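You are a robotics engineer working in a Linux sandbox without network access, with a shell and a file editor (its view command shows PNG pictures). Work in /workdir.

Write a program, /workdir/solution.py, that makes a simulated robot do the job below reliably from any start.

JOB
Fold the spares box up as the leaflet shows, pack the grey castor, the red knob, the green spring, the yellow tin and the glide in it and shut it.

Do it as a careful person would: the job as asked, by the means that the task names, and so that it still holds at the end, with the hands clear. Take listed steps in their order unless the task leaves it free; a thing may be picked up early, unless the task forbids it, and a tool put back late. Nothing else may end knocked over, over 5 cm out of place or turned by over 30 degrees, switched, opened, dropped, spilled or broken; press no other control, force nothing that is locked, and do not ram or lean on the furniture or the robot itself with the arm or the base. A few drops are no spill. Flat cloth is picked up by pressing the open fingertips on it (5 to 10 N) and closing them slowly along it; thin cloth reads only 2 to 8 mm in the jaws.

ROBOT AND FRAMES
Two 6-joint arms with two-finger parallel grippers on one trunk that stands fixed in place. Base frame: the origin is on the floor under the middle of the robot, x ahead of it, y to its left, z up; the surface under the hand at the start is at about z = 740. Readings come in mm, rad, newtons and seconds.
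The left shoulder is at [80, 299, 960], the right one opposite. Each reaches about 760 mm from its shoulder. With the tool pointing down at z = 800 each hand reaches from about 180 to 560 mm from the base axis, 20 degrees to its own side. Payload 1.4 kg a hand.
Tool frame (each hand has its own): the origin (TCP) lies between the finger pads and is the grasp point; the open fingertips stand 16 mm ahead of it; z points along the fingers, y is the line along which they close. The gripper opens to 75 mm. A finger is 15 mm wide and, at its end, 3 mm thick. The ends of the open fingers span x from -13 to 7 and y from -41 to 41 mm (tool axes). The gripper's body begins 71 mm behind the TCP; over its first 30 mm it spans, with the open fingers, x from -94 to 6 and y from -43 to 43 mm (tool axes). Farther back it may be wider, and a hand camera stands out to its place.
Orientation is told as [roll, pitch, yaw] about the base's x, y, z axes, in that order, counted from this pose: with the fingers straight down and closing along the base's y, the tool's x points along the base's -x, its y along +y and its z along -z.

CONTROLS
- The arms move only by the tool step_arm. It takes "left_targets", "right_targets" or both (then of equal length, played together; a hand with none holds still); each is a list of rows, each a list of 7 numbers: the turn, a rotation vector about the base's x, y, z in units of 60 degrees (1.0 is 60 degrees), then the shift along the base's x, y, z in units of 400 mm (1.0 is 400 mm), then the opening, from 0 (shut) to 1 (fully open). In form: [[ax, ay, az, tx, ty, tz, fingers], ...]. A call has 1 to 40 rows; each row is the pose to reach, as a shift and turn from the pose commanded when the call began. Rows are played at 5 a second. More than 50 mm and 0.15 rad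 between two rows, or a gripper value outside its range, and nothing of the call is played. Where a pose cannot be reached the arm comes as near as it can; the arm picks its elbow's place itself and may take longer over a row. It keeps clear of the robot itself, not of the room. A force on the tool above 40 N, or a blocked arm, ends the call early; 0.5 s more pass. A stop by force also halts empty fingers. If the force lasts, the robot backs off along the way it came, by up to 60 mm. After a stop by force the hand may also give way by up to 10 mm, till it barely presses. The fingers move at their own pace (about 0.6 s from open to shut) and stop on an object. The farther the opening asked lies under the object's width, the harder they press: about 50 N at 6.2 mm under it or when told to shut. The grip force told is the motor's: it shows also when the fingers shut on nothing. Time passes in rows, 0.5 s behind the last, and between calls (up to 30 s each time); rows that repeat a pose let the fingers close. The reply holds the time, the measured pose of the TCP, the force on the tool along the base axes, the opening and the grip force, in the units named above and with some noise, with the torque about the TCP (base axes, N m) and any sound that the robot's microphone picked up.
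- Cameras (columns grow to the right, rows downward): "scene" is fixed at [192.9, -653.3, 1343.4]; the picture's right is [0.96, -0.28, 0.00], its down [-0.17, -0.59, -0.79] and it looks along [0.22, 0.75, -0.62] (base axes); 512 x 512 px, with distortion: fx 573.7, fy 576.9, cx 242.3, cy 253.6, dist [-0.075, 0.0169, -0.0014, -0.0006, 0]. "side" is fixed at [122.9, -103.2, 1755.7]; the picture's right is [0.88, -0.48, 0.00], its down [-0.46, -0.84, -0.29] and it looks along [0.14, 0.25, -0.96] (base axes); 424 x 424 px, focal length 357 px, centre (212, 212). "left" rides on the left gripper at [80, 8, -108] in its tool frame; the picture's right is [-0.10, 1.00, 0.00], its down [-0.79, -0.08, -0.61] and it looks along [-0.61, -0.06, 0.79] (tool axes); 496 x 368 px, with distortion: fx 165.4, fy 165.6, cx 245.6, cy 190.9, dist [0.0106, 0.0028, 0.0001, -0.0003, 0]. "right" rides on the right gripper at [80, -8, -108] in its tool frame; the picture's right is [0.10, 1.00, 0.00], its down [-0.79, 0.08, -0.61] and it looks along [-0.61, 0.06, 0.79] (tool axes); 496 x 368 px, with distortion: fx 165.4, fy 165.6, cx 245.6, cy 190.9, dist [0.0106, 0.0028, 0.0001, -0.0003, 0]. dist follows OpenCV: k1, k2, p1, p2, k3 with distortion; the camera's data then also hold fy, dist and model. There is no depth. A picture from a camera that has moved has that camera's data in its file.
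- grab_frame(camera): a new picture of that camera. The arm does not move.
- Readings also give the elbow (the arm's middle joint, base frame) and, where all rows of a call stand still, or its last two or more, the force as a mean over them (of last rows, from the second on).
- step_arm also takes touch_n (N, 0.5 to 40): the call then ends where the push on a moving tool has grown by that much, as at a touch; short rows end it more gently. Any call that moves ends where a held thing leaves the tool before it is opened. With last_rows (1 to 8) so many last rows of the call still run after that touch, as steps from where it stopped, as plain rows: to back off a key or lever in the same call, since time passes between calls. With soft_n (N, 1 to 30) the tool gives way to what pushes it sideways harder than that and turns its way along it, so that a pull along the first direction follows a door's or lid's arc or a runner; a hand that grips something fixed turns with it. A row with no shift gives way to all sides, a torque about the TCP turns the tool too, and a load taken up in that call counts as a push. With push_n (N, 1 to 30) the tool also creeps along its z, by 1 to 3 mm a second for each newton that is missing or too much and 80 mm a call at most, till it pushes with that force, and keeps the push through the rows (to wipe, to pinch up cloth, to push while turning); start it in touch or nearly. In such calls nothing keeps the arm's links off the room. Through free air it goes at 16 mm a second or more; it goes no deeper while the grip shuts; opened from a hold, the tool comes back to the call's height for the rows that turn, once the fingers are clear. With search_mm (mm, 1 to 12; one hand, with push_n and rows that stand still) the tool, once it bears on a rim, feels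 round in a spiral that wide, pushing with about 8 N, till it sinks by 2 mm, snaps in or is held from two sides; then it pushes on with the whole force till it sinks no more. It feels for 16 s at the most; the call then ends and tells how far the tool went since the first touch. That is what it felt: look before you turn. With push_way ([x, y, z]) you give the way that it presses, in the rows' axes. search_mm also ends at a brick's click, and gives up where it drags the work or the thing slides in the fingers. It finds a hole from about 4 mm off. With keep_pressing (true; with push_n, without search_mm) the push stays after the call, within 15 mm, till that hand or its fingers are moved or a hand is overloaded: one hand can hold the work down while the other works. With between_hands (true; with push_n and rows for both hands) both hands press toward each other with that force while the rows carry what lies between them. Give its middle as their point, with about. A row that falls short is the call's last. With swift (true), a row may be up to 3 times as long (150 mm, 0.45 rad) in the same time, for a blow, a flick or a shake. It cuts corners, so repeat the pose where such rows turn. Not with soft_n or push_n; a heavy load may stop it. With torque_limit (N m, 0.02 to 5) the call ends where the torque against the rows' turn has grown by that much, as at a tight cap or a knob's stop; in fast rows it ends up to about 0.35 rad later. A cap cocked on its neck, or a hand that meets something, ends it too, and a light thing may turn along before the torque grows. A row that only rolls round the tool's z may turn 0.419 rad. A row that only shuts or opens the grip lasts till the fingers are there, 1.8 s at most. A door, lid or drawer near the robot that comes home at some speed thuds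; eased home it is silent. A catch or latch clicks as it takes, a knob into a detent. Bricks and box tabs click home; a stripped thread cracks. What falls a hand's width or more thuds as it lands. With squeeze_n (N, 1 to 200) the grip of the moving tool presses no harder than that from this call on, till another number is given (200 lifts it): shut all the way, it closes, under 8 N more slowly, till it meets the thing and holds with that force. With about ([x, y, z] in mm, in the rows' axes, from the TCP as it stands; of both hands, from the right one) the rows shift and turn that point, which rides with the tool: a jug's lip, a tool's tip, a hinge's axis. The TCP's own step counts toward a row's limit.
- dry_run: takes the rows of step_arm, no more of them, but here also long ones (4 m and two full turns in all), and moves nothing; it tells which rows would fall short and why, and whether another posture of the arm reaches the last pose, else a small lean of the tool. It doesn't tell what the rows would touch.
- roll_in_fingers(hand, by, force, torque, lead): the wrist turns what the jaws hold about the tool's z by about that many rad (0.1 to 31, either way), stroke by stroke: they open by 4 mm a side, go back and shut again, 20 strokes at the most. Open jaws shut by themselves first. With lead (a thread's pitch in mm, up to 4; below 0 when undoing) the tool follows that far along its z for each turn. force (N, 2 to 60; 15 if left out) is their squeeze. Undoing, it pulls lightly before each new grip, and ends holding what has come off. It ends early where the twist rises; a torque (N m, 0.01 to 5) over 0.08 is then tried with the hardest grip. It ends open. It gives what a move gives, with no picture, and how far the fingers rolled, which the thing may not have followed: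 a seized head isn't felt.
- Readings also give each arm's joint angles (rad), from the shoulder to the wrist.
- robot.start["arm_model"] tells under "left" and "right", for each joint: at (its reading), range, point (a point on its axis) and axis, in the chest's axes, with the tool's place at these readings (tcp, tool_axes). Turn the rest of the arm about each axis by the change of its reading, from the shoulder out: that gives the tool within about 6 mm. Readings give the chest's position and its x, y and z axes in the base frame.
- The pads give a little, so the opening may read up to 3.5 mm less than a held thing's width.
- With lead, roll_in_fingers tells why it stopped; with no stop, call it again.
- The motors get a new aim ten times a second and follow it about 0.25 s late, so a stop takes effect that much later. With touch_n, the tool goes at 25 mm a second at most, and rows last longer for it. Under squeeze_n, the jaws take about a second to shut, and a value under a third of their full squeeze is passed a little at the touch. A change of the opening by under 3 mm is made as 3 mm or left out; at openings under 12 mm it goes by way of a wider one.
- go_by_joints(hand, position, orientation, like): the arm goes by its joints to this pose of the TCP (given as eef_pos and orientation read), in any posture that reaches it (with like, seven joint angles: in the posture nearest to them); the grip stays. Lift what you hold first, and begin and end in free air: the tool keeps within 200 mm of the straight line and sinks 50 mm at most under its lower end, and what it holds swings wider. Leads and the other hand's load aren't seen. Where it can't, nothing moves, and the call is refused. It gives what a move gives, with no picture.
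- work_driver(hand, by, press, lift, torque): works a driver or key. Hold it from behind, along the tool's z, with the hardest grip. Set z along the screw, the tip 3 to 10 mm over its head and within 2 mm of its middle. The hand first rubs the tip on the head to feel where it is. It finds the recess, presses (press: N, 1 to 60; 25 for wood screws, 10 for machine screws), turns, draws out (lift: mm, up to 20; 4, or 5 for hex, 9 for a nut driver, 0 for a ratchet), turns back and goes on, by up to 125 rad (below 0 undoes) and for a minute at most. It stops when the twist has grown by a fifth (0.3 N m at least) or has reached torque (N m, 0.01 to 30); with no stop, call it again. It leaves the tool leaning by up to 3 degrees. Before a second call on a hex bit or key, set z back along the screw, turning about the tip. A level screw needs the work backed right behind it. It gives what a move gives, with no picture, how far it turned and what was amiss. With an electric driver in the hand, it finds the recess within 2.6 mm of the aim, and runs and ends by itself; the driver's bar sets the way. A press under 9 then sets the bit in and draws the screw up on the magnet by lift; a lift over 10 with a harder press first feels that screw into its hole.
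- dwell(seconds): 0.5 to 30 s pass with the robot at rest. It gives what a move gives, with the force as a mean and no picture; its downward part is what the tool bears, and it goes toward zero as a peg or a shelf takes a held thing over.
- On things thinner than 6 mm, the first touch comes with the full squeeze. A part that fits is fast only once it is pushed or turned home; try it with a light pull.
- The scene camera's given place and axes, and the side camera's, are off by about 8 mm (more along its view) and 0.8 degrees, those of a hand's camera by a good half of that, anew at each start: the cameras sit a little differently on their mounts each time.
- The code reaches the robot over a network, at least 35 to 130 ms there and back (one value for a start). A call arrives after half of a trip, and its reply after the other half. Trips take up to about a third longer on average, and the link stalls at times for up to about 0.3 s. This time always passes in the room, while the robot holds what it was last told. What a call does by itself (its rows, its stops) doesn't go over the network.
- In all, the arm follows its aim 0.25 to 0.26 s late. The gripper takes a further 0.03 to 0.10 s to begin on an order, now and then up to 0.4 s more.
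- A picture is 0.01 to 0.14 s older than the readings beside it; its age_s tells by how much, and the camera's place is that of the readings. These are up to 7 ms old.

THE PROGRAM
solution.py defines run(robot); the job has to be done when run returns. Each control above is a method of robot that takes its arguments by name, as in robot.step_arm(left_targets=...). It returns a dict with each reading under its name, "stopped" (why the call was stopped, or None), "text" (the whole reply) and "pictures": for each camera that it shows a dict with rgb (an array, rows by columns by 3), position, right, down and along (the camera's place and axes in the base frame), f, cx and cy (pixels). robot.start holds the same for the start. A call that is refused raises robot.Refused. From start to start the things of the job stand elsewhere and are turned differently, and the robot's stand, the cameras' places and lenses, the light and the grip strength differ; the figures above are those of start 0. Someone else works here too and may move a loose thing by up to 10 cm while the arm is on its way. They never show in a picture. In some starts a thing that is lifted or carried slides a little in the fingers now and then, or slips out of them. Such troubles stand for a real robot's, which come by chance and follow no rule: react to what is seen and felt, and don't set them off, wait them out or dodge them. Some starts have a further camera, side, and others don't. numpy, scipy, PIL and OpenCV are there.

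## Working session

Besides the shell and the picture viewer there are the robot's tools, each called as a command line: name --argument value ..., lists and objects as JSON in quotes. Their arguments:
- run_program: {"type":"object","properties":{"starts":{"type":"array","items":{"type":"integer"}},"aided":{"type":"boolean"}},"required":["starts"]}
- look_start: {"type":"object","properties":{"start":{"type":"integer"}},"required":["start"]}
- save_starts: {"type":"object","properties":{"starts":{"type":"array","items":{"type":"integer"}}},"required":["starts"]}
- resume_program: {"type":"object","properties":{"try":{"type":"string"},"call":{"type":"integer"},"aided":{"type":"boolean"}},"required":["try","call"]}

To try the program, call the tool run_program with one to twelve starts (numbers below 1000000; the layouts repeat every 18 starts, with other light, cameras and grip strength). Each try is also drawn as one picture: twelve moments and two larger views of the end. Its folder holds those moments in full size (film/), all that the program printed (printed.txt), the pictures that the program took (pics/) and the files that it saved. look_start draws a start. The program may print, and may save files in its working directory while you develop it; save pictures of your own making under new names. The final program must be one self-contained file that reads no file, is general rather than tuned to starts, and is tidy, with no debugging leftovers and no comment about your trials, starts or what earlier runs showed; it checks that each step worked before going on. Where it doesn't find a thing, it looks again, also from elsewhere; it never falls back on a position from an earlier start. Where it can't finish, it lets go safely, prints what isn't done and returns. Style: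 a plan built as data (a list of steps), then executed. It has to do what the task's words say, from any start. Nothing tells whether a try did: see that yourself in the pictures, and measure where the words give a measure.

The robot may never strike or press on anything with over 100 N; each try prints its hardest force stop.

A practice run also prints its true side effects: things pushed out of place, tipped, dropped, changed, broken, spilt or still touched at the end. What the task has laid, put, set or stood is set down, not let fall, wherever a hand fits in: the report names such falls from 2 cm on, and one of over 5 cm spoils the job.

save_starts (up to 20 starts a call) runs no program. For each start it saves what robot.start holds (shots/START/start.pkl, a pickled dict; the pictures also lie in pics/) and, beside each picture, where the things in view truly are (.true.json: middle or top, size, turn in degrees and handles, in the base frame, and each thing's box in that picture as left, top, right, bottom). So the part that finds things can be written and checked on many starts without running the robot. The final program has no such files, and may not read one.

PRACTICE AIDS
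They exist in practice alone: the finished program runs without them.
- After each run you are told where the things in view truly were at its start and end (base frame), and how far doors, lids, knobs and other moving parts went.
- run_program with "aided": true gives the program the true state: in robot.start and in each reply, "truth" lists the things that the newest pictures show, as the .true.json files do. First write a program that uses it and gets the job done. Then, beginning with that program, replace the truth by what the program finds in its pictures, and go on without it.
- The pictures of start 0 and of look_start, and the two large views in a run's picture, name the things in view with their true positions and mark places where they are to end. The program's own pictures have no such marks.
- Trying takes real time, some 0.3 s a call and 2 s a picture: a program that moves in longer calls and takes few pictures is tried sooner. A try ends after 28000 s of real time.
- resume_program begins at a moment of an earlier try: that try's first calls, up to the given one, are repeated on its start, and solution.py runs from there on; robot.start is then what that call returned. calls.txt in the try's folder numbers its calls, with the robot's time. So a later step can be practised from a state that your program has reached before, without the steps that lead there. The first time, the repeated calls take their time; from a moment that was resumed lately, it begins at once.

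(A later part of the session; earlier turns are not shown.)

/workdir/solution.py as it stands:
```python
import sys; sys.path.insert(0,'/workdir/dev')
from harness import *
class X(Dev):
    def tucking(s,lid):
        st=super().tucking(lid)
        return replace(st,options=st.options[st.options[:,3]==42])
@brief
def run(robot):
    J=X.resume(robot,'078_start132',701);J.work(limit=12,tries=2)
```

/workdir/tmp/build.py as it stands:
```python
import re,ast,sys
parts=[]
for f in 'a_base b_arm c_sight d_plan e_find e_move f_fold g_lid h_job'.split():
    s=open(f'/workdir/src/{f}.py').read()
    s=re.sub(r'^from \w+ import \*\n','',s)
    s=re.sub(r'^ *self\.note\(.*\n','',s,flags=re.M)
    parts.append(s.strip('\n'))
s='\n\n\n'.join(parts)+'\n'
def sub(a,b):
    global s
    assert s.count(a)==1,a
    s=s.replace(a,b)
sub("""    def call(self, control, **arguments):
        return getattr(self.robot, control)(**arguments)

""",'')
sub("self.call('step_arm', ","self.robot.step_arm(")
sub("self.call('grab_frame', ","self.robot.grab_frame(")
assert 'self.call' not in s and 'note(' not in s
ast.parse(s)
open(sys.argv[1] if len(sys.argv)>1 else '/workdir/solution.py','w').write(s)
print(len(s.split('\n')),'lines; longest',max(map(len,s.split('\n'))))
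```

```bash
cd /workdir/tmp; python3 build.py; python3 unused.py 2>&1 | tail; python3 -m pyflakes ../solution.py 2>&1 | head; cp ../solution.py /tmp/solution_081.py
```

```text
2626 lines; longest 120
unused arg moves arm
unused arg moves arm
unused arg moves arm
unused arg moves arm
unused arg moves arm
unused arg moves arm
unused arg moves arm
undefined top name
undefined top panel
undefined top s
python3.13: No module named pyflakes
```

run_program --starts '[149,150,156,144,145,147,152,154,157,158,160,161]'

```text
start 149: the program ran to its end; ended at 1528 s after 625 calls; force stops 0; side effects: none; picture: runs/081_start149/film.png
truly, at the start (base frame, mm): spares box middle [323.0, -19.0, 741.0], turned -24.0 degrees; grey castor middle [250.0, -300.0, 760.0], turned -85.0 degrees; spares box inside top [324.0, -18.0, 743.0], turned -24.0 degrees; red knob middle [461.0, -288.0, 756.0], turned 29.0 degrees; green spring middle [491.0, -110.0, 753.0], turned 142.0 degrees; yellow tin middle [203.0, 360.0, 751.0], turned -122.0 degrees; glide middle [280.0, 314.0, 760.0], turned 41.0 degrees; spares box front wall middle [281.0, -113.0, 741.0], turned to -0.0 degrees (shut 90.0, open 0.0); spares box wall top middle [268.0, -141.0, 741.0], turned to -0.0 degrees (shut 90.0, open 0.0); spares box inner wall middle [256.0, -167.0, 741.0], turned to -0.0 degrees (shut 90.0, open 0.0); spares box right front ear middle [393.0, -163.0, 741.0], turned to -0.0 degrees (shut 90.0, open 0.0); spares box right side middle [435.0, -70.0, 741.0], turned to 0.0 degrees (shut 90.0, open 0.0); spares box left back ear middle [253.0, 125.0, 741.0], turned to 0.0 degrees (shut 90.0, open 0.0); spares box back wall middle [366.0, 75.0, 741.0], turned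 to -0.0 degrees (shut 90.0, open 0.0); spares box left front ear middle [169.0, -62.0, 741.0], turned to -0.0 degrees (shut 90.0, open 0.0); spares box left lid wing middle [305.0, 213.0, 741.0], turned to 0.0 degrees (shut 90.0, open 0.0)
truly, at the end (base frame, mm): spares box middle [405.0, -32.0, 741.0], turned 0.0 degrees; spares box inside top [405.0, -30.0, 743.0], turned 0.0 degrees; red knob middle [403.0, -57.0, 759.0], turned -27.0 degrees; green spring middle [457.0, -62.0, 756.0], turned 90.0 degrees; yellow tin middle [442.0, 8.0, 754.0], turned 109.0 degrees; glide middle [350.0, -55.0, 763.0], turned 2.0 degrees; spares box wall top middle [405.0, -105.0, 795.0], turned to 90.3 degrees (shut 90.0, open 0.0); spares box front wall middle [405.0, -108.0, 768.0], turned to 89.5 degrees (shut 90.0, open 0.0); spares box inner wall middle [405.0, -101.0, 768.0], turned to 88.9 degrees (shut 90.0, open 0.0); spares box lid flap middle [405.0, -97.0, 766.0], turned to 85.0 degrees (shut 90.0, open 0.0); spares box right front ear middle [472.0, -105.0, 768.0], turned to 89.6 degrees (shut 90.0, open 0.0); spares box left back ear middle [338.0, 42.0, 768.0], turned to 89.5 degrees (shut 90.0, open 0.0); spares box back wall middle [405.0, 46.0, 768.0], turned to 87.8 degrees (shut 90.0, open 0.0); spares box left side middle [308.0, -31.0, 768.0], turned to 90.2 degrees (shut 90.0, open 0.0); spares box left lid wing middle [312.0, -27.0, 771.0], turned to 88.1 degrees (shut 90.0, open 0.0); spares box lid middle [405.0, -25.0, 791.0], turned to 94.8 degrees (shut 90.0, open 0.0)
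truly, parts that move: spares box front wall turns from 90 (shut) to 0 (open) degrees: -0 at the start, -0.1 to 90.5 on the way, 89.5 at the end; spares box wall top turns from 90 (shut) to 0 (open) degrees: -0 at the start, -0 to 97.8 on the way, 90.3 at the end; spares box inner wall turns from 90 (shut) to 0 (open) degrees: -0 at the start, -0 to 109.1 on the way, 88.9 at the end; spares box right front ear turns from 90 (shut) to 0 (open) degrees: -0 at the start, -71.6 to 158.1 on the way, 89.6 at the end; spares box right side turns from 90 (shut) to 0 (open) degrees: 0 at the start, 0 to 159.8 on the way, 89.9 at the end; spares box left back ear turns from 90 (shut) to 0 (open) degrees: 0 at the start, -77.1 to 162.7 on the way, 89.5 at the end; spares box back wall turns from 90 (shut) to 0 (open) degrees: -0 at the start, -0.2 to 90.6 on the way, 87.8 at the end; spares box left front ear turns from 90 (shut) to 0 (open) degrees: -0 at the start, -75.2 to 162.2 on the way, 89.6 at the end

start 150: the program ran to its end; ended at 1648 s after 664 calls; force stops 1, the hardest at 45 N; side effects: none; picture: runs/081_start150/film.png
truly, at the start (base frame, mm): spares box middle [499.0, -163.0, 741.0], turned -2.0 degrees; grey castor middle [400.0, -400.0, 760.0], turned -85.0 degrees; spares box inside top [499.0, -161.0, 743.0], turned -2.0 degrees; red knob middle [696.0, -206.0, 756.0], turned 164.0 degrees; green spring middle [550.0, -446.0, 753.0], turned -159.0 degrees; yellow tin middle [391.0, 208.0, 751.0], turned -20.0 degrees; glide middle [525.0, 245.0, 760.0], turned -133.0 degrees; spares box left lid wing middle [393.0, 45.0, 741.0], turned to 0.0 degrees (shut 90.0, open 0.0); spares box left back ear middle [379.0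, -56.0, 741.0], turned to 0.0 degrees (shut 90.0, open 0.0); spares box left front ear middle [373.0, -261.0, 741.0], turned to -0.0 degrees (shut 90.0, open 0.0); spares box left side middle [376.0, -159.0, 741.0], turned to 0.0 degrees (shut 90.0, open 0.0); grey castor wheels middle [377.0, -402.0, 760.0], turned to -0.0 degrees (shut 0.0, open 360.0); spares box lid middle [505.0, 39.0, 741.0], turned to 0.0 degrees (shut 90.0, open 0.0); spares box back wall middle [502.0, -59.0, 741.0], turned to -0.0 degrees (shut 90.0, open 0.0); spares box lid flap middle [508.0, 132.0, 741.0], turned to 0.0 degrees (shut 90.0, open 0.0); spares box front wall middle [496.0, -266.0, 741.0], turned to -0.0 degrees (shut 90.0, open 0.0)
truly, at the end (base frame, mm): spares box middle [399.0, -26.0, 741.0], turned 7.0 degrees; grey castor middle [350.0, 6.0, 763.0], turned 31.0 degrees; spares box inside top [399.0, -24.0, 743.0], turned 7.0 degrees; red knob middle [397.0, -43.0, 759.0], turned -100.0 degrees; green spring middle [458.0, -56.0, 756.0], turned 61.0 degrees; yellow tin middle [430.0, 21.0, 754.0], turned 132.0 degrees; spares box left front ear middle [342.0, -106.0, 768.0], turned to 89.6 degrees (shut 90.0, open 0.0); spares box wall top middle [408.0, -99.0, 795.0], turned to 88.7 degrees (shut 90.0, open 0.0); spares box front wall middle [409.0, -102.0, 768.0], turned to 89.5 degrees (shut 90.0, open 0.0); spares box inner wall middle [408.0, -95.0, 769.0], turned to 90.5 degrees (shut 90.0, open 0.0); spares box lid flap middle [407.0, -90.0, 766.0], turned to 84.9 degrees (shut 90.0, open 0.0); spares box right front ear middle [475.0, -91.0, 768.0], turned to 89.6 degrees (shut 90.0, open 0.0); spares box left side middle [304.0, -37.0, 768.0], turned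 to 90.5 degrees (shut 90.0, open 0.0); spares box left back ear middle [324.0, 39.0, 768.0], turned to 89.5 degrees (shut 90.0, open 0.0); spares box back wall middle [390.0, 51.0, 768.0], turned to 87.8 degrees (shut 90.0, open 0.0); spares box left lid wing middle [307.0, -32.0, 771.0], turned to 88.9 degrees (shut 90.0, open 0.0)
truly, parts that move: spares box left lid wing turns from 90 (shut) to 0 (open) degrees: 0 at the start, 0 to 172 on the way, 88.9 at the end; spares box left back ear turns from 90 (shut) to 0 (open) degrees: 0 at the start, -78.8 to 162.3 on the way, 89.5 at the end; spares box left front ear turns from 90 (shut) to 0 (open) degrees: -0 at the start, -78.9 to 163 on the way, 89.6 at the end; spares box left side turns from 90 (shut) to 0 (open) degrees: 0 at the start, 0 to 161.2 on the way, 90.5 at the end; grey castor wheels turns from 0 (shut) to 360 (open) degrees: -0 at the start, -0.1 to 0.4 on the way, 0.4 at the end; spares box lid turns from 90 (shut) to 0 (open) degrees: 0 at the start, -0.6 to 94.9 on the way, 94.9 at the end; spares box back wall turns from 90 (shut) to 0 (open) degrees: -0 at the start, -1.6 to 90.5 on the way, 87.8 at the end; spares box lid flap turns from 90 (shut) to 0 (open) degrees: 0 at the start, 0 to 125 on the way, 84.9 at the end
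fold the wings up: a move was cut short: stopped in row 12 (left hand): the force on the tool passed its limit at 45 N (the readings are from after the stop); the commanded pose is now the measured one

start 156: the program ran to its end; ended at 1526 s after 610 calls; force stops 1, the hardest at 40 N; side effects: none; picture: runs/081_start156/film.png
truly, at the start (base frame, mm): spares box middle [434.0, -121.0, 741.0], turned -15.0 degrees; grey castor middle [300.0, -350.0, 760.0], turned -85.0 degrees; spares box inside top [434.0, -119.0, 743.0], turned -15.0 degrees; red knob middle [593.0, -403.0, 756.0], turned 113.0 degrees; green spring middle [312.0, -456.0, 753.0], turned -137.0 degrees; yellow tin middle [345.0, 323.0, 751.0], turned -83.0 degrees; glide middle [546.0, 264.0, 760.0], turned -96.0 degrees; grey castor wheels middle [277.0, -352.0, 760.0], turned to -0.0 degrees (shut 0.0, open 360.0); spares box left front ear middle [288.0, -189.0, 741.0], turned to -0.0 degrees (shut 90.0, open 0.0); spares box inner wall middle [392.0, -278.0, 741.0], turned to -0.0 degrees (shut 90.0, open 0.0); spares box wall top middle [399.0, -250.0, 741.0], turned to -0.0 degrees (shut 90.0, open 0.0); spares box front wall middle [407.0, -221.0, 741.0], turned to -0.0 degrees (shut 90.0, open 0.0); spares box left side middle [315.0, -89.0, 741.0], turned to 0.0 degrees (shut 90.0, open 0.0); spares box right front ear middle [526.0, -252.0, 741.0], turned to -0.0 degrees (shut 90.0, open 0.0); spares box left lid wing middle [378.0, 105.0, 741.0], turned to 0.0 degrees (shut 90.0, open 0.0); spares box lid flap middle [510.0, 164.0, 741.0], turned to 0.0 degrees (shut 90.0, open 0.0)
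truly, at the end (base frame, mm): spares box middle [402.0, -59.0, 741.0], turned 0.0 degrees; grey castor middle [354.0, -19.0, 763.0], turned 31.0 degrees; spares box inside top [402.0, -57.0, 743.0], turned 0.0 degrees; red knob middle [396.0, -81.0, 759.0], turned 44.0 degrees; green spring middle [451.0, -88.0, 756.0], turned 54.0 degrees; yellow tin middle [437.0, -19.0, 754.0], turned -62.0 degrees; glide middle [346.0, -80.0, 763.0], turned -58.0 degrees; spares box left front ear middle [335.0, -132.0, 768.0], turned to 89.6 degrees (shut 90.0, open 0.0); spares box wall top middle [402.0, -132.0, 795.0], turned to 89.3 degrees (shut 90.0, open 0.0); spares box front wall middle [402.0, -136.0, 768.0], turned to 89.5 degrees (shut 90.0, open 0.0); spares box inner wall middle [402.0, -128.0, 769.0], turned to 90.0 degrees (shut 90.0, open 0.0); spares box lid flap middle [402.0, -124.0, 766.0], turned to 84.7 degrees (shut 90.0, open 0.0); spares box right front ear middle [470.0, -132.0, 768.0], turned to 89.6 degrees (shut 90.0, open 0.0); spares box left side middle [306.0, -59.0, 768.0], turned to 90.2 degrees (shut 90.0, open 0.0); spares box left lid wing middle [311.0, -54.0, 771.0], turned to 90.6 degrees (shut 90.0, open 0.0); spares box lid middle [402.0, -52.0, 791.0], turned to 94.9 degrees (shut 90.0, open 0.0)
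truly, parts that move: grey castor wheels turns from 0 (shut) to 360 (open) degrees: -0 at the start, -1 to 0.3 on the way, -0.8 at the end; spares box left front ear turns from 90 (shut) to 0 (open) degrees: -0 at the start, -73 to 162.9 on the way, 89.6 at the end; spares box inner wall turns from 90 (shut) to 0 (open) degrees: -0 at the start, -0.7 to 110.1 on the way, 90 at the end; spares box wall top turns from 90 (shut) to 0 (open) degrees: -0 at the start, -0 to 98.1 on the way, 89.3 at the end; spares box front wall turns from 90 (shut) to 0 (open) degrees: -0 at the start, -0 to 90.6 on the way, 89.5 at the end; spares box left side turns from 90 (shut) to 0 (open) degrees: 0 at the start, 0 to 160.1 on the way, 90.2 at the end; spares box right front ear turns from 90 (shut) to 0 (open) degrees: -0 at the start, -35.3 to 161.5 on the way, 89.6 at the end; spares box left lid wing turns from 90 (shut) to 0 (open) degrees: 0 at the start, 0 to 172 on the way, 90.6 at the end
turn the four ears in: a move was cut short: stopped in row 9 (right hand): the force on the tool passed its limit at 40 N (the readings are from after the stop); the commanded pose is now the measured one

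start 144: the program ran to its end; ended at 1604 s after 635 calls; force stops 0; side effects: none; picture: runs/081_start144/film.png
truly, at the start (base frame, mm): spares box middle [341.0, 47.0, 741.0], turned -12.0 degrees; grey castor middle [250.0, -250.0, 760.0], turned -85.0 degrees; spares box inside top [341.0, 48.0, 743.0], turned -12.0 degrees; red knob middle [332.0, -204.0, 756.0], turned -166.0 degrees; green spring middle [482.0, -152.0, 753.0], turned -127.0 degrees; yellow tin middle [367.0, 466.0, 751.0], turned -59.0 degrees; glide middle [216.0, 402.0, 760.0], turned -35.0 degrees; spares box inner wall middle [308.0, -113.0, 741.0], turned to -0.0 degrees (shut 90.0, open 0.0); spares box wall top middle [314.0, -84.0, 741.0], turned to -0.0 degrees (shut 90.0, open 0.0); spares box front wall middle [320.0, -55.0, 741.0], turned to -0.0 degrees (shut 90.0, open 0.0); spares box right front ear middle [440.0, -79.0, 741.0], turned to -0.0 degrees (shut 90.0, open 0.0); spares box left front ear middle [200.0, -29.0, 741.0], turned to -0.0 degrees (shut 90.0, open 0.0); grey castor wheels middle [227.0, -252.0, 760.0], turned to -0.0 degrees (shut 0.0, open 360.0); spares box left back ear middle [242.0, 172.0, 741.0], turned to 0.0 degrees (shut 90.0, open 0.0); spares box back wall middle [362.0, 148.0, 741.0], turned to -0.0 degrees (shut 90.0, open 0.0); spares box left lid wing middle [273.0, 270.0, 741.0], turned to 0.0 degrees (shut 90.0, open 0.0)
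truly, at the end (base frame, mm): spares box middle [393.0, -46.0, 741.0], turned -7.0 degrees; grey castor middle [354.0, 0.0, 763.0], turned 19.0 degrees; spares box inside top [393.0, -44.0, 743.0], turned -7.0 degrees; red knob middle [387.0, -68.0, 759.0], turned 88.0 degrees; green spring middle [443.0, -83.0, 756.0], turned 83.0 degrees; yellow tin middle [431.0, -17.0, 754.0], turned -86.0 degrees; glide middle [334.0, -66.0, 763.0], turned 0.0 degrees; spares box wall top middle [384.0, -119.0, 795.0], turned to 89.7 degrees (shut 90.0, open 0.0); spares box left front ear middle [317.0, -111.0, 768.0], turned to 89.6 degrees (shut 90.0, open 0.0); spares box front wall middle [384.0, -122.0, 768.0], turned to 89.5 degrees (shut 90.0, open 0.0); spares box inner wall middle [385.0, -115.0, 768.0], turned to 89.5 degrees (shut 90.0, open 0.0); spares box lid flap middle [385.0, -110.0, 766.0], turned to 84.9 degrees (shut 90.0, open 0.0); spares box right front ear middle [451.0, -126.0, 768.0], turned to 89.6 degrees (shut 90.0, open 0.0); spares box lid middle [394.0, -39.0, 791.0], turned to 94.9 degrees (shut 90.0, open 0.0); spares box left side middle [297.0, -34.0, 768.0], turned to 89.7 degrees (shut 90.0, open 0.0); spares box left back ear middle [335.0, 35.0, 768.0], turned to 89.5 degrees (shut 90.0, open 0.0)
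truly, parts that move: spares box inner wall turns from 90 (shut) to 0 (open) degrees: -0 at the start, -0.2 to 109.7 on the way, 89.5 at the end; spares box wall top turns from 90 (shut) to 0 (open) degrees: -0 at the start, -0 to 97.5 on the way, 89.7 at the end; spares box front wall turns from 90 (shut) to 0 (open) degrees: -0 at the start, -0.1 to 90.5 on the way, 89.5 at the end; spares box right front ear turns from 90 (shut) to 0 (open) degrees: -0 at the start, -77.4 to 156.9 on the way, 89.6 at the end; spares box left front ear turns from 90 (shut) to 0 (open) degrees: -0 at the start, -73.6 to 160.7 on the way, 89.6 at the end; grey castor wheels turns from 0 (shut) to 360 (open) degrees: -0 at the start, -0 to 1.2 on the way, 1 at the end; spares box left back ear turns from 90 (shut) to 0 (open) degrees: 0 at the start, -75.9 to 162.3 on the way, 89.5 at the end; spares box back wall turns from 90 (shut) to 0 (open) degrees: -0 at the start, -3 to 90.5 on the way, 87.8 at the end
turn the four ears in: no room for the hands

start 145: the program ran to its end; ended at 1383 s after 564 calls; force stops 0; side effects: none; picture: runs/081_start145/film.png
truly, at the start (base frame, mm): spares box middle [343.0, -37.0, 741.0], turned 25.0 degrees; grey castor middle [250.0, -300.0, 760.0], turned -85.0 degrees; spares box inside top [343.0, -35.0, 743.0], turned 25.0 degrees; red knob middle [333.0, -369.0, 756.0], turned -13.0 degrees; green spring middle [431.0, -293.0, 753.0], turned -141.0 degrees; yellow tin middle [501.0, 383.0, 751.0], turned 53.0 degrees; glide middle [441.0, 288.0, 760.0], turned -144.0 degrees; spares box inner wall middle [411.0, -184.0, 741.0], turned to -0.0 degrees (shut 90.0, open 0.0); spares box wall top middle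 [399.0, -158.0, 741.0], turned to -0.0 degrees (shut 90.0, open 0.0); spares box left front ear middle [274.0, -181.0, 741.0], turned to -0.0 degrees (shut 90.0, open 0.0); spares box front wall middle [386.0, -130.0, 741.0], turned to -0.0 degrees (shut 90.0, open 0.0); grey castor wheels middle [227.0, -302.0, 760.0], turned to -0.0 degrees (shut 0.0, open 360.0); spares box back wall middle [300.0, 57.0, 741.0], turned to -0.0 degrees (shut 90.0, open 0.0); spares box lid middle [260.0, 146.0, 741.0], turned to 0.0 degrees (shut 90.0, open 0.0); spares box left back ear middle [189.0, 5.0, 741.0], turned to 0.0 degrees (shut 90.0, open 0.0); spares box left lid wing middle [156.0, 103.0, 741.0], turned to 0.0 degrees (shut 90.0, open 0.0)
truly, at the end (base frame, mm): spares box middle [396.0, -27.0, 741.0], turned -2.0 degrees; grey castor middle [352.0, 16.0, 763.0], turned 21.0 degrees; spares box inside top [396.0, -25.0, 743.0], turned -2.0 degrees; red knob middle [396.0, -49.0, 759.0], turned -106.0 degrees; green spring middle [444.0, -56.0, 756.0], turned 53.0 degrees; yellow tin middle [430.0, 12.0, 754.0], turned 32.0 degrees; glide middle [338.0, -48.0, 763.0], turned 11.0 degrees; spares box wall top middle [394.0, -100.0, 794.0], turned to 90.5 degrees (shut 90.0, open 0.0); spares box left front ear middle [327.0, -98.0, 768.0], turned to 89.6 degrees (shut 90.0, open 0.0); spares box front wall middle [394.0, -104.0, 768.0], turned to 89.5 degrees (shut 90.0, open 0.0); spares box inner wall middle [394.0, -97.0, 768.0], turned to 88.7 degrees (shut 90.0, open 0.0); spares box lid flap middle [394.0, -92.0, 766.0], turned to 84.9 degrees (shut 90.0, open 0.0); spares box right front ear middle [461.0, -103.0, 768.0], turned to 89.6 degrees (shut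 90.0, open 0.0); spares box left back ear middle [332.0, 49.0, 768.0], turned to 89.5 degrees (shut 90.0, open 0.0); spares box back wall middle [399.0, 51.0, 768.0], turned to 87.8 degrees (shut 90.0, open 0.0); spares box left side middle [300.0, -24.0, 768.0], turned to 90.3 degrees (shut 90.0, open 0.0)
truly, parts that move: spares box inner wall turns from 90 (shut) to 0 (open) degrees: -0 at the start, -0 to 108.8 on the way, 88.7 at the end; spares box wall top turns from 90 (shut) to 0 (open) degrees: -0 at the start, -0 to 97.5 on the way, 90.5 at the end; spares box left front ear turns from 90 (shut) to 0 (open) degrees: -0 at the start, -40.6 to 162.5 on the way, 89.6 at the end; spares box front wall turns from 90 (shut) to 0 (open) degrees: -0 at the start, -0.1 to 90.5 on the way, 89.5 at the end; grey castor wheels turns from 0 (shut) to 360 (open) degrees: -0 at the start, -0.5 to 0.1 on the way, 0 at the end; spares box back wall turns from 90 (shut) to 0 (open) degrees: -0 at the start, -0.9 to 90.5 on the way, 87.8 at the end; spares box lid turns from 90 (shut) to 0 (open) degrees: 0 at the start, -0.6 to 94.9 on the way, 94.9 at the end; spares box left back ear turns from 90 (shut) to 0 (open) degrees: 0 at the start, -44.4 to 162.1 on the way, 89.5 at the end

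start 147: the program ran to its end; ended at 1479 s after 597 calls; force stops 0; side effects: none; picture: runs/081_start147/film.png
truly, at the start (base frame, mm): spares box middle [379.0, -30.0, 741.0], turned -9.0 degrees; grey castor middle [250.0, -300.0, 760.0], turned -85.0 degrees; spares box inside top [379.0, -29.0, 743.0], turned -9.0 degrees; red knob middle [244.0, -422.0, 756.0], turned 60.0 degrees; green spring middle [480.0, -285.0, 753.0], turned -114.0 degrees; yellow tin middle [268.0, 298.0, 751.0], turned 123.0 degrees; glide middle [410.0, 393.0, 760.0], turned 107.0 degrees; spares box inner wall middle [353.0, -191.0, 741.0], turned to -0.0 degrees (shut 90.0, open 0.0); spares box wall top middle [358.0, -162.0, 741.0], turned to -0.0 degrees (shut 90.0, open 0.0); grey castor wheels middle [227.0, -302.0, 760.0], turned to -0.0 degrees (shut 0.0, open 360.0); spares box front wall middle [362.0, -132.0, 741.0], turned to -0.0 degrees (shut 90.0, open 0.0); spares box left front ear middle [241.0, -113.0, 741.0], turned to -0.0 degrees (shut 90.0, open 0.0); spares box right front ear middle [484.0, -151.0, 741.0], turned to -0.0 degrees (shut 90.0, open 0.0); spares box left side middle [257.0, -11.0, 741.0], turned to 0.0 degrees (shut 90.0, open 0.0); spares box lid flap middle [424.0, 261.0, 741.0], turned to 0.0 degrees (shut 90.0, open 0.0); spares box right side middle [500.0, -50.0, 741.0], turned to 0.0 degrees (shut 90.0, open 0.0)
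truly, at the end (base frame, mm): spares box middle [398.0, -30.0, 741.0], turned -1.0 degrees; spares box inside top [398.0, -29.0, 743.0], turned -1.0 degrees; red knob middle [394.0, -50.0, 759.0], turned 0.0 degrees; green spring middle [447.0, -65.0, 756.0], turned 55.0 degrees; yellow tin middle [433.0, 7.0, 754.0], turned 92.0 degrees; glide middle [339.0, -57.0, 763.0], turned 8.0 degrees; spares box wall top middle [397.0, -104.0, 794.0], turned to 90.7 degrees (shut 90.0, open 0.0); spares box front wall middle [397.0, -107.0, 768.0], turned to 89.5 degrees (shut 90.0, open 0.0); spares box inner wall middle [397.0, -100.0, 768.0], turned to 88.6 degrees (shut 90.0, open 0.0); spares box lid flap middle [397.0, -95.0, 766.0], turned to 84.9 degrees (shut 90.0, open 0.0); spares box right front ear middle [465.0, -104.0, 768.0], turned to 89.6 degrees (shut 90.0, open 0.0); spares box back wall middle [399.0, 47.0, 768.0], turned to 87.8 degrees (shut 90.0, open 0.0); spares box left side middle [302.0, -29.0, 768.0], turned to 90.2 degrees (shut 90.0, open 0.0); spares box left lid wing middle [307.0, -25.0, 771.0], turned to 92.6 degrees (shut 90.0, open 0.0); spares box lid middle [398.0, -23.0, 791.0], turned to 94.8 degrees (shut 90.0, open 0.0); spares box right back ear middle [466.0, 43.0, 768.0], turned to 89.5 degrees (shut 90.0, open 0.0)
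truly, parts that move: spares box inner wall turns from 90 (shut) to 0 (open) degrees: -0 at the start, -0 to 109 on the way, 88.6 at the end; spares box wall top turns from 90 (shut) to 0 (open) degrees: -0 at the start, -0 to 97.9 on the way, 90.7 at the end; grey castor wheels turns from 0 (shut) to 360 (open) degrees: -0 at the start, -0.1 to 1.2 on the way, 1 at the end; spares box front wall turns from 90 (shut) to 0 (open) degrees: -0 at the start, -0.1 to 90.6 on the way, 89.5 at the end; spares box left front ear turns from 90 (shut) to 0 (open) degrees: -0 at the start, -65.1 to 161.4 on the way, 89.6 at the end; spares box right front ear turns from 90 (shut) to 0 (open) degrees: -0 at the start, -29.6 to 157.9 on the way, 89.6 at the end; spares box left side turns from 90 (shut) to 0 (open) degrees: 0 at the start, 0 to 158.1 on the way, 90.2 at the end; spares box lid flap turns from 90 (shut) to 0 (open) degrees: 0 at the start, 0 to 126.6 on the way, 84.9 at the end

start 152: the program ran to its end; ended at 1413 s after 567 calls; force stops 0; side effects: none; picture: runs/081_start152/film.png
truly, at the start (base frame, mm): spares box middle [444.0, -48.0, 741.0], turned -14.0 degrees; grey castor middle [350.0, -300.0, 760.0], turned -85.0 degrees; spares box inside top [444.0, -46.0, 743.0], turned -14.0 degrees; red knob middle [467.0, -312.0, 756.0], turned 97.0 degrees; green spring middle [652.0, -277.0, 753.0], turned 110.0 degrees; yellow tin middle [555.0, 421.0, 751.0], turned -125.0 degrees; glide middle [413.0, 340.0, 760.0], turned 15.0 degrees; spares box left back ear middle [350.0, 82.0, 741.0], turned to 0.0 degrees (shut 90.0, open 0.0); spares box left lid wing middle [386.0, 178.0, 741.0], turned to 0.0 degrees (shut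 90.0, open 0.0); spares box left side middle [325.0, -17.0, 741.0], turned to 0.0 degrees (shut 90.0, open 0.0); grey castor wheels middle [327.0, -302.0, 760.0], turned to -0.0 degrees (shut 0.0, open 360.0); spares box back wall middle [469.0, 52.0, 741.0], turned to 0.0 degrees (shut 90.0, open 0.0); spares box lid middle [494.0, 147.0, 741.0], turned to -0.0 degrees (shut 90.0, open 0.0); spares box lid flap middle [517.0, 238.0, 741.0], turned to 0.0 degrees (shut 90.0, open 0.0); spares box left front ear middle [299.0, -117.0, 741.0], turned to 0.0 degrees (shut 90.0, open 0.0); spares box right lid wing middle [603.0, 123.0, 741.0], turned to -0.0 degrees (shut 90.0, open 0.0)
truly, at the end (base frame, mm): spares box middle [399.0, -26.0, 741.0], turned 7.0 degrees; grey castor middle [347.0, 10.0, 763.0], turned 32.0 degrees; spares box inside top [399.0, -24.0, 743.0], turned 7.0 degrees; red knob middle [400.0, -49.0, 759.0], turned 74.0 degrees; green spring middle [453.0, -47.0, 756.0], turned 97.0 degrees; yellow tin middle [429.0, 12.0, 754.0], turned -178.0 degrees; glide middle [344.0, -58.0, 763.0], turned -18.0 degrees; spares box left front ear middle [341.0, -106.0, 768.0], turned to 89.6 degrees (shut 90.0, open 0.0); spares box wall top middle [408.0, -99.0, 795.0], turned to 89.5 degrees (shut 90.0, open 0.0); spares box front wall middle [408.0, -102.0, 768.0], turned to 89.5 degrees (shut 90.0, open 0.0); spares box inner wall middle [407.0, -95.0, 768.0], turned to 89.7 degrees (shut 90.0, open 0.0); spares box lid flap middle [407.0, -90.0, 766.0], turned to 84.9 degrees (shut 90.0, open 0.0); spares box right front ear middle [475.0, -91.0, 768.0], turned to 89.6 degrees (shut 90.0, open 0.0); spares box left side middle [303.0, -37.0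, 768.0], turned to 89.7 degrees (shut 90.0, open 0.0); spares box left lid wing middle [307.0, -32.0, 771.0], turned to 89.6 degrees (shut 90.0, open 0.0); spares box left back ear middle [324.0, 40.0, 768.0], turned to 89.5 degrees (shut 90.0, open 0.0)
truly, parts that move: spares box left back ear turns from 90 (shut) to 0 (open) degrees: 0 at the start, -74.4 to 162 on the way, 89.5 at the end; spares box left lid wing turns from 90 (shut) to 0 (open) degrees: 0 at the start, 0 to 172 on the way, 89.6 at the end; spares box left side turns from 90 (shut) to 0 (open) degrees: 0 at the start, 0 to 160.3 on the way, 89.7 at the end; grey castor wheels turns from 0 (shut) to 360 (open) degrees: -0 at the start, -2.2 to -0 on the way, -2.2 at the end; spares box back wall turns from 90 (shut) to 0 (open) degrees: 0 at the start, -1.9 to 90.5 on the way, 87.8 at the end; spares box lid turns from 90 (shut) to 0 (open) degrees: -0 at the start, -0.3 to 94.9 on the way, 94.9 at the end; spares box lid flap turns from 90 (shut) to 0 (open) degrees: 0 at the start, 0 to 125.6 on the way, 84.9 at the end; spares box left front ear turns from 90 (shut) to 0 (open) degrees: 0 at the start, -74.5 to 162.7 on the way, 89.6 at the end

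start 154: the program ran to its end; ended at 1377 s after 564 calls; force stops 0; side effects: none; picture: runs/081_start154/film.png
truly, at the start (base frame, mm): spares box middle [323.0, -126.0, 741.0], turned -28.0 degrees; grey castor middle [250.0, -400.0, 760.0], turned -85.0 degrees; spares box inside top [324.0, -125.0, 743.0], turned -28.0 degrees; red knob middle [483.0, -357.0, 756.0], turned 10.0 degrees; green spring middle [420.0, -428.0, 753.0], turned -57.0 degrees; yellow tin middle [321.0, 231.0, 751.0], turned -59.0 degrees; glide middle [473.0, 258.0, 760.0], turned -170.0 degrees; spares box left back ear middle [262.0, 22.0, 741.0], turned to 0.0 degrees (shut 90.0, open 0.0); spares box left side middle [214.0, -69.0, 741.0], turned to 0.0 degrees (shut 90.0, open 0.0); spares box back wall middle [371.0, -35.0, 741.0], turned to -0.0 degrees (shut 90.0, open 0.0); spares box left lid wing middle [319.0, 107.0, 741.0], turned to 0.0 degrees (shut 90.0, open 0.0); spares box lid middle [417.0, 52.0, 741.0], turned to 0.0 degrees (shut 90.0, open 0.0); grey castor wheels middle [227.0, -402.0, 760.0], turned to -0.0 degrees (shut 0.0, open 360.0); spares box left front ear middle [167.0, -160.0, 741.0], turned to -0.0 degrees (shut 90.0, open 0.0); spares box front wall middle [275.0, -218.0, 741.0], turned to -0.0 degrees (shut 90.0, open 0.0); spares box right back ear middle [480.0, -93.0, 741.0], turned to 0.0 degrees (shut 90.0, open 0.0)
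truly, at the end (base frame, mm): spares box middle [398.0, -29.0, 741.0], turned -1.0 degrees; grey castor middle [352.0, 11.0, 763.0], turned 27.0 degrees; spares box inside top [398.0, -27.0, 743.0], turned -1.0 degrees; red knob middle [396.0, -52.0, 759.0], turned -42.0 degrees; green spring middle [445.0, -58.0, 756.0], turned -92.0 degrees; yellow tin middle [434.0, 11.0, 754.0], turned 90.0 degrees; glide middle [340.0, -54.0, 763.0], turned -20.0 degrees; spares box wall top middle [397.0, -102.0, 795.0], turned to 89.8 degrees (shut 90.0, open 0.0); spares box front wall middle [397.0, -106.0, 768.0], turned to 89.5 degrees (shut 90.0, open 0.0); spares box inner wall middle [397.0, -99.0, 768.0], turned to 89.4 degrees (shut 90.0, open 0.0); spares box lid flap middle [397.0, -94.0, 766.0], turned to 84.9 degrees (shut 90.0, open 0.0); spares box right front ear middle [464.0, -104.0, 768.0], turned to 89.6 degrees (shut 90.0, open 0.0); spares box left back ear middle [333.0, 46.0, 768.0], turned to 89.5 degrees (shut 90.0, open 0.0); spares box back wall middle [400.0, 49.0, 768.0], turned to 87.8 degrees (shut 90.0, open 0.0); spares box left side middle [302.0, -27.0, 768.0], turned to 89.7 degrees (shut 90.0, open 0.0); spares box left lid wing middle [307.0, -22.0, 771.0], turned to 90.8 degrees (shut 90.0, open 0.0)
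truly, parts that move: spares box left back ear turns from 90 (shut) to 0 (open) degrees: 0 at the start, -46.3 to 163 on the way, 89.5 at the end; spares box left side turns from 90 (shut) to 0 (open) degrees: 0 at the start, 0 to 151.3 on the way, 89.7 at the end; spares box back wall turns from 90 (shut) to 0 (open) degrees: -0 at the start, -0.7 to 90.5 on the way, 87.8 at the end; spares box left lid wing turns from 90 (shut) to 0 (open) degrees: 0 at the start, 0 to 172 on the way, 90.8 at the end; spares box lid turns from 90 (shut) to 0 (open) degrees: 0 at the start, -0.9 to 94.9 on the way, 94.8 at the end; grey castor wheels turns from 0 (shut) to 360 (open) degrees: -0 at the start, -1.9 to -0 on the way, -1.2 at the end; spares box left front ear turns from 90 (shut) to 0 (open) degrees: -0 at the start, -38.9 to 162.3 on the way, 89.6 at the end; spares box front wall turns from 90 (shut) to 0 (open) degrees: -0 at the start, -0.1 to 90.5 on the way, 89.5 at the end

start 157: the program ran to its end; ended at 1412 s after 585 calls; force stops 0; side effects: none; picture: runs/081_start157/film.png
truly, at the start (base frame, mm): spares box middle [447.0, -7.0, 741.0], turned -8.0 degrees; grey castor middle [350.0, -300.0, 760.0], turned -85.0 degrees; spares box inside top [447.0, -6.0, 743.0], turned -8.0 degrees; red knob middle [505.0, -276.0, 756.0], turned -177.0 degrees; green spring middle [330.0, -375.0, 753.0], turned -130.0 degrees; yellow tin middle [299.0, 302.0, 751.0], turned 9.0 degrees; glide middle [272.0, 389.0, 760.0], turned 79.0 degrees; spares box inner wall middle [423.0, -168.0, 741.0], turned to -0.0 degrees (shut 90.0, open 0.0); spares box wall top middle [427.0, -139.0, 741.0], turned to -0.0 degrees (shut 90.0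, open 0.0); spares box left front ear middle [310.0, -91.0, 741.0], turned to -0.0 degrees (shut 90.0, open 0.0); spares box front wall middle [432.0, -110.0, 741.0], turned to -0.0 degrees (shut 90.0, open 0.0); grey castor wheels middle [327.0, -302.0, 760.0], turned to -0.0 degrees (shut 0.0, open 360.0); spares box left side middle [325.0, 11.0, 741.0], turned to 0.0 degrees (shut 90.0, open 0.0); spares box left back ear middle [340.0, 112.0, 741.0], turned to 0.0 degrees (shut 90.0, open 0.0); spares box right front ear middle [553.0, -127.0, 741.0], turned to -0.0 degrees (shut 90.0, open 0.0); spares box left lid wing middle [366.0, 211.0, 741.0], turned to 0.0 degrees (shut 90.0, open 0.0)
truly, at the end (base frame, mm): spares box middle [404.0, -20.0, 741.0], turned 6.0 degrees; grey castor middle [350.0, 16.0, 763.0], turned 42.0 degrees; spares box inside top [404.0, -18.0, 743.0], turned 6.0 degrees; red knob middle [403.0, -43.0, 759.0], turned -61.0 degrees; green spring middle [455.0, -27.0, 756.0], turned 47.0 degrees; yellow tin middle [433.0, 27.0, 754.0], turned 162.0 degrees; glide middle [353.0, -51.0, 763.0], turned 6.0 degrees; spares box left front ear middle [345.0, -100.0, 768.0], turned to 89.6 degrees (shut 90.0, open 0.0); spares box wall top middle [412.0, -93.0, 795.0], turned to 90.3 degrees (shut 90.0, open 0.0); spares box front wall middle [412.0, -96.0, 768.0], turned to 89.5 degrees (shut 90.0, open 0.0); spares box inner wall middle [412.0, -89.0, 768.0], turned to 88.9 degrees (shut 90.0, open 0.0); spares box lid flap middle [411.0, -85.0, 766.0], turned to 84.9 degrees (shut 90.0, open 0.0); spares box left back ear middle [329.0, 46.0, 768.0], turned to 89.5 degrees (shut 90.0, open 0.0); spares box back wall middle [395.0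, 57.0, 768.0], turned to 87.8 degrees (shut 90.0, open 0.0); spares box right front ear middle [479.0, -86.0, 768.0], turned to 89.6 degrees (shut 90.0, open 0.0); spares box left side middle [308.0, -31.0, 768.0], turned to 90.4 degrees (shut 90.0, open 0.0)
truly, parts that move: spares box inner wall turns from 90 (shut) to 0 (open) degrees: -0 at the start, -0.4 to 109.5 on the way, 88.9 at the end; spares box wall top turns from 90 (shut) to 0 (open) degrees: -0 at the start, -0 to 98.3 on the way, 90.3 at the end; spares box left front ear turns from 90 (shut) to 0 (open) degrees: -0 at the start, -78.9 to 162.1 on the way, 89.6 at the end; spares box front wall turns from 90 (shut) to 0 (open) degrees: -0 at the start, -0 to 90.5 on the way, 89.5 at the end; grey castor wheels turns from 0 (shut) to 360 (open) degrees: -0 at the start, -0.3 to 0.1 on the way, -0.1 at the end; spares box left side turns from 90 (shut) to 0 (open) degrees: 0 at the start, 0 to 161.6 on the way, 90.4 at the end; spares box left back ear turns from 90 (shut) to 0 (open) degrees: 0 at the start, -78.9 to 162.1 on the way, 89.5 at the end; spares box right front ear turns from 90 (shut) to 0 (open) degrees: -0 at the start, -29.8 to 157.4 on the way, 89.6 at the end

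start 158: the program ran to its end; ended at 1764 s after 676 calls; force stops 0; side effects: none; picture: runs/081_start158/film.png
truly, at the start (base frame, mm): spares box middle [268.0, 21.0, 741.0], turned -162.0 degrees; grey castor middle [250.0, -400.0, 760.0], turned -85.0 degrees; spares box inside top [269.0, 20.0, 743.0], turned -162.0 degrees; red knob middle [434.0, -331.0, 756.0], turned -102.0 degrees; green spring middle [317.0, -380.0, 753.0], turned -16.0 degrees; yellow tin middle [531.0, 150.0, 751.0], turned -129.0 degrees; glide middle [439.0, 222.0, 760.0], turned -160.0 degrees; spares box lid flap middle [360.0, -259.0, 741.0], turned to 0.0 degrees (shut 90.0, open 0.0); grey castor wheels middle [227.0, -402.0, 760.0], turned to -0.0 degrees (shut 0.0, open 360.0); spares box lid middle [331.0, -170.0, 741.0], turned to 0.0 degrees (shut 90.0, open 0.0); spares box front wall middle [236.0, 120.0, 741.0], turned to -0.0 degrees (shut 90.0, open 0.0); spares box right lid wing middle [225.0, -208.0, 741.0], turned to 0.0 degrees (shut 90.0, open 0.0); spares box wall top middle [227.0, 148.0, 741.0], turned to -0.0 degrees (shut 90.0, open 0.0); spares box left side middle [385.0, 60.0, 741.0], turned to 0.0 degrees (shut 90.0, open 0.0); spares box inner wall middle [218.0, 176.0, 741.0], turned to -0.0 degrees (shut 90.0, open 0.0); spares box left front ear middle [353.0, 157.0, 741.0], turned to -0.0 degrees (shut 90.0, open 0.0)
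truly, at the end (base frame, mm): spares box middle [402.0, -5.0, 741.0], turned 180.0 degrees; grey castor middle [443.0, -49.0, 763.0], turned -147.0 degrees; spares box inside top [402.0, -6.0, 743.0], turned 180.0 degrees; red knob middle [398.0, 15.0, 759.0], turned 68.0 degrees; green spring middle [338.0, 23.0, 756.0], turned 70.0 degrees; yellow tin middle [361.0, -40.0, 754.0], turned 41.0 degrees; glide middle [454.0, 22.0, 763.0], turned 148.0 degrees; spares box right back ear middle [334.0, -78.0, 768.0], turned to 89.5 degrees (shut 90.0, open 0.0); spares box right front ear middle [335.0, 69.0, 768.0], turned to 89.6 degrees (shut 90.0, open 0.0); spares box wall top middle [402.0, 69.0, 795.0], turned to 89.3 degrees (shut 90.0, open 0.0); spares box back wall middle [401.0, -82.0, 768.0], turned to 87.8 degrees (shut 90.0, open 0.0); spares box front wall middle [402.0, 72.0, 768.0], turned to 89.5 degrees (shut 90.0, open 0.0); spares box inner wall middle [402.0, 65.0, 769.0], turned to 89.9 degrees (shut 90.0, open 0.0); spares box lid flap middle [402.0, 61.0, 766.0], turned to 84.9 degrees (shut 90.0, open 0.0); spares box left back ear middle [469.0, -78.0, 768.0], turned to 89.5 degrees (shut 90.0, open 0.0); spares box left front ear middle [469.0, 69.0, 768.0], turned to 89.6 degrees (shut 90.0, open 0.0)
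truly, parts that move: spares box lid flap turns from 90 (shut) to 0 (open) degrees: 0 at the start, 0 to 125.2 on the way, 84.9 at the end; grey castor wheels turns from 0 (shut) to 360 (open) degrees: -0 at the start, -0 to 1.9 on the way, 1.5 at the end; spares box lid turns from 90 (shut) to 0 (open) degrees: 0 at the start, -0.7 to 94.9 on the way, 94.9 at the end; spares box front wall turns from 90 (shut) to 0 (open) degrees: -0 at the start, -2.7 to 90.5 on the way, 89.5 at the end; spares box right lid wing turns from 90 (shut) to 0 (open) degrees: 0 at the start, 0 to 172 on the way, 90.9 at the end; spares box wall top turns from 90 (shut) to 0 (open) degrees: -0 at the start, -0 to 98.1 on the way, 89.3 at the end; spares box left side turns from 90 (shut) to 0 (open) degrees: 0 at the start, 0 to 161.5 on the way, 89.7 at the end; spares box inner wall turns from 90 (shut) to 0 (open) degrees: -0 at the start, -0.1 to 111.6 on the way, 89.9 at the end
turn the four ears in: no room for the hands

start 160: the program ran to its end; ended at 1721 s after 700 calls; force stops 0; side effects: none; picture: runs/081_start160/film.png
truly, at the start (base frame, mm): spares box middle [466.0, -51.0, 741.0], turned -11.0 degrees; grey castor middle [400.0, -300.0, 760.0], turned -85.0 degrees; spares box inside top [466.0, -49.0, 743.0], turned -11.0 degrees; red knob middle [651.0, -110.0, 756.0], turned -63.0 degrees; green spring middle [583.0, -326.0, 753.0], turned -16.0 degrees; yellow tin middle [384.0, 265.0, 751.0], turned -85.0 degrees; glide middle [417.0, 354.0, 760.0], turned 125.0 degrees; spares box left back ear middle [365.0, 74.0, 741.0], turned to 0.0 degrees (shut 90.0, open 0.0); spares box left lid wing middle [396.0, 171.0, 741.0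], turned to 0.0 degrees (shut 90.0, open 0.0); spares box left side middle [345.0, -27.0, 741.0], turned to 0.0 degrees (shut 90.0, open 0.0); spares box back wall middle [486.0, 50.0, 741.0], turned to -0.0 degrees (shut 90.0, open 0.0); spares box lid middle [505.0, 146.0, 741.0], turned to 0.0 degrees (shut 90.0, open 0.0); grey castor wheels middle [377.0, -302.0, 760.0], turned to -0.0 degrees (shut 0.0, open 360.0); spares box lid flap middle [523.0, 238.0, 741.0], turned to 0.0 degrees (shut 90.0, open 0.0); spares box left front ear middle [325.0, -128.0, 741.0], turned to -0.0 degrees (shut 90.0, open 0.0); spares box front wall middle [445.0, -152.0, 741.0], turned to -0.0 degrees (shut 90.0, open 0.0)
truly, at the end (base frame, mm): spares box middle [404.0, -27.0, 741.0], turned 8.0 degrees; grey castor middle [349.0, 7.0, 763.0], turned 43.0 degrees; spares box inside top [403.0, -25.0, 743.0], turned 8.0 degrees; red knob middle [403.0, -45.0, 759.0], turned 16.0 degrees; green spring middle [459.0, -48.0, 756.0], turned -82.0 degrees; yellow tin middle [433.0, 13.0, 754.0], turned 33.0 degrees; glide middle [352.0, -59.0, 763.0], turned 78.0 degrees; spares box left front ear middle [347.0, -109.0, 768.0], turned to 89.6 degrees (shut 90.0, open 0.0); spares box wall top middle [413.0, -100.0, 795.0], turned to 88.9 degrees (shut 90.0, open 0.0); spares box front wall middle [414.0, -103.0, 768.0], turned to 89.5 degrees (shut 90.0, open 0.0); spares box inner wall middle [413.0, -96.0, 769.0], turned to 90.3 degrees (shut 90.0, open 0.0); spares box lid flap middle [412.0, -91.0, 766.0], turned to 84.9 degrees (shut 90.0, open 0.0); spares box left side middle [308.0, -40.0, 768.0], turned to 89.7 degrees (shut 90.0, open 0.0); spares box right front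 ear middle [480.0, -91.0, 768.0], turned to 89.6 degrees (shut 90.0, open 0.0); spares box left back ear middle [327.0, 37.0, 768.0], turned to 89.5 degrees (shut 90.0, open 0.0); spares box back wall middle [393.0, 50.0, 768.0], turned to 87.8 degrees (shut 90.0, open 0.0)
truly, parts that move: spares box left back ear turns from 90 (shut) to 0 (open) degrees: 0 at the start, -76.2 to 162.6 on the way, 89.5 at the end; spares box left lid wing turns from 90 (shut) to 0 (open) degrees: 0 at the start, 0 to 172 on the way, 89.2 at the end; spares box left side turns from 90 (shut) to 0 (open) degrees: 0 at the start, 0 to 160.7 on the way, 89.7 at the end; spares box back wall turns from 90 (shut) to 0 (open) degrees: -0 at the start, -2.7 to 90.5 on the way, 87.8 at the end; spares box lid turns from 90 (shut) to 0 (open) degrees: 0 at the start, -0.8 to 94.9 on the way, 94.9 at the end; grey castor wheels turns from 0 (shut) to 360 (open) degrees: -0 at the start, -0 to 0.3 on the way, 0.3 at the end; spares box lid flap turns from 90 (shut) to 0 (open) degrees: 0 at the start, 0 to 125.9 on the way, 84.9 at the end; spares box left front ear turns from 90 (shut) to 0 (open) degrees: -0 at the start, -76.3 to 162.4 on the way, 89.6 at the end
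pack the green spring: the green spring is not where it was

start 161: the program ran to its end; ended at 1397 s after 577 calls; force stops 0; side effects: none; picture: runs/081_start161/film.png
truly, at the start (base frame, mm): spares box middle [384.0, -124.0, 741.0], turned 17.0 degrees; grey castor middle [300.0, -350.0, 760.0], turned -85.0 degrees; spares box inside top [383.0, -123.0, 743.0], turned 17.0 degrees; red knob middle [384.0, -390.0, 756.0], turned 180.0 degrees; green spring middle [577.0, -247.0, 753.0], turned -83.0 degrees; yellow tin middle [255.0, 276.0, 751.0], turned 34.0 degrees; glide middle [413.0, 353.0, 760.0], turned -17.0 degrees; spares box lid middle [325.0, 68.0, 741.0], turned to 0.0 degrees (shut 90.0, open 0.0); spares box left lid wing middle [216.0, 38.0, 741.0], turned to 0.0 degrees (shut 90.0, open 0.0); spares box lid flap middle [297.0, 157.0, 741.0], turned to 0.0 degrees (shut 90.0, open 0.0); spares box left front ear middle [296.0, -259.0, 741.0], turned to -0.0 degrees (shut 90.0, open 0.0); grey castor wheels middle [277.0, -352.0, 760.0], turned to -0.0 degrees (shut 0.0, open 360.0); spares box back wall middle [353.0, -26.0, 741.0], turned to -0.0 degrees (shut 90.0, open 0.0); spares box left back ear middle [236.0, -62.0, 741.0], turned to 0.0 degrees (shut 90.0, open 0.0); spares box left side middle [266.0, -161.0, 741.0], turned to 0.0 degrees (shut 90.0, open 0.0); spares box front wall middle [414.0, -223.0, 741.0], turned to -0.0 degrees (shut 90.0, open 0.0)
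truly, at the end (base frame, mm): spares box middle [403.0, -26.0, 741.0], turned -2.0 degrees; grey castor middle [358.0, 17.0, 763.0], turned 23.0 degrees; spares box inside top [403.0, -24.0, 743.0], turned -2.0 degrees; red knob middle [398.0, -47.0, 759.0], turned -102.0 degrees; yellow tin middle [439.0, 12.0, 754.0], turned -39.0 degrees; glide middle [345.0, -50.0, 763.0], turned -41.0 degrees; spares box left front ear middle [334.0, -97.0, 768.0], turned to 89.6 degrees (shut 90.0, open 0.0); spares box wall top middle [401.0, -99.0, 795.0], turned to 88.9 degrees (shut 90.0, open 0.0); spares box front wall middle [401.0, -102.0, 768.0], turned to 89.5 degrees (shut 90.0, open 0.0); spares box inner wall middle [401.0, -95.0, 769.0], turned to 90.3 degrees (shut 90.0, open 0.0); spares box lid flap middle [401.0, -91.0, 766.0], turned to 84.9 degrees (shut 90.0, open 0.0); spares box right front ear middle [468.0, -101.0, 768.0], turned to 89.6 degrees (shut 90.0, open 0.0); spares box back wall middle [405.0, 52.0, 768.0], turned to 87.8 degrees (shut 90.0, open 0.0); spares box left side middle [306.0, -23.0, 768.0], turned to 89.7 degrees (shut 90.0, open 0.0); spares box left lid wing middle [311.0, -18.0, 771.0], turned to 89.0 degrees (shut 90.0, open 0.0); spares box lid middle [403.0, -18.0, 791.0], turned to 94.9 degrees (shut 90.0, open 0.0)
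truly, parts that move: spares box lid turns from 90 (shut) to 0 (open) degrees: 0 at the start, -0.9 to 94.9 on the way, 94.9 at the end; spares box left lid wing turns from 90 (shut) to 0 (open) degrees: 0 at the start, 0 to 172 on the way, 89 at the end; spares box lid flap turns from 90 (shut) to 0 (open) degrees: 0 at the start, 0 to 124.9 on the way, 84.9 at the end; spares box left front ear turns from 90 (shut) to 0 (open) degrees: -0 at the start, -42.3 to 162.7 on the way, 89.6 at the end; grey castor wheels turns from 0 (shut) to 360 (open) degrees: -0 at the start, -0 to 0.5 on the way, 0.5 at the end; spares box back wall turns from 90 (shut) to 0 (open) degrees: -0 at the start, -0.1 to 90.5 on the way, 87.8 at the end; spares box left back ear turns from 90 (shut) to 0 (open) degrees: 0 at the start, -49.7 to 160.9 on the way, 89.5 at the end; spares box left side turns from 90 (shut) to 0 (open) degrees: 0 at the start, 0 to 152.3 on the way, 89.7 at the end
```

```bash
cd /workdir; cat tmp/ends.py; python3 tmp/ends.py 081
```

```text
# ends.py RUN : for each start, the program's picture before shutting and its last picture
import sys,glob,os,cv2,numpy as np
ims=[]
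for d in sorted(glob.glob(f'/workdir/runs/{sys.argv[1]}_*')):
    calls=[l.split() for l in open(d+'/calls.txt')]
    grabs=[int(c[0]) for c in calls if c[3]=='grab_frame']
    fs=sorted(glob.glob(d+'/pics/*.png'),key=lambda f:int(os.path.basename(f).split('_')[0]));fs=[f for f in fs if not os.path.basename(f).startswith('000')]
    def score(f):
        im=cv2.imread(f).astype(int);b,g,r=np.moveaxis(im,-1,0)
        return min(((r>1.9*g)&(r>70)).sum(),((g>1.4*r)&(g>35)).sum(),((g>2.6*b)&(g>.68*r)&(r>90)).sum())
    cand=[f for f in fs[-12:] if score(f)>25]
    row=[cv2.imread(cand[-1] if cand else fs[-8])[:280,50:450],cv2.resize(cv2.imread(sorted(glob.glob(d+'/film/*.png'))[-1]),None,fx=1,fy=1)]
    a=row[0];b=row[1];h=b.shape[0];b=cv2.resize(b[int(h*.25):int(h*.85),int(h*.1):int(h*.7)],(280,280),interpolation=cv2.INTER_CUBIC)
    o=np.hstack([cv2.resize(a,(320,224)),cv2.resize(b,(224,224))]);cv2.putText(o,d.split('start')[1],(5,18),0,.6,(0,0,255),2);ims.append(o)
while len(ims)%3: ims.append(0*ims[0])
cv2.imwrite('/workdir/tmp/m.jpg',np.vstack([np.hstack(ims[i:i+3]) for i in range(0,len(ims),3)]))
```

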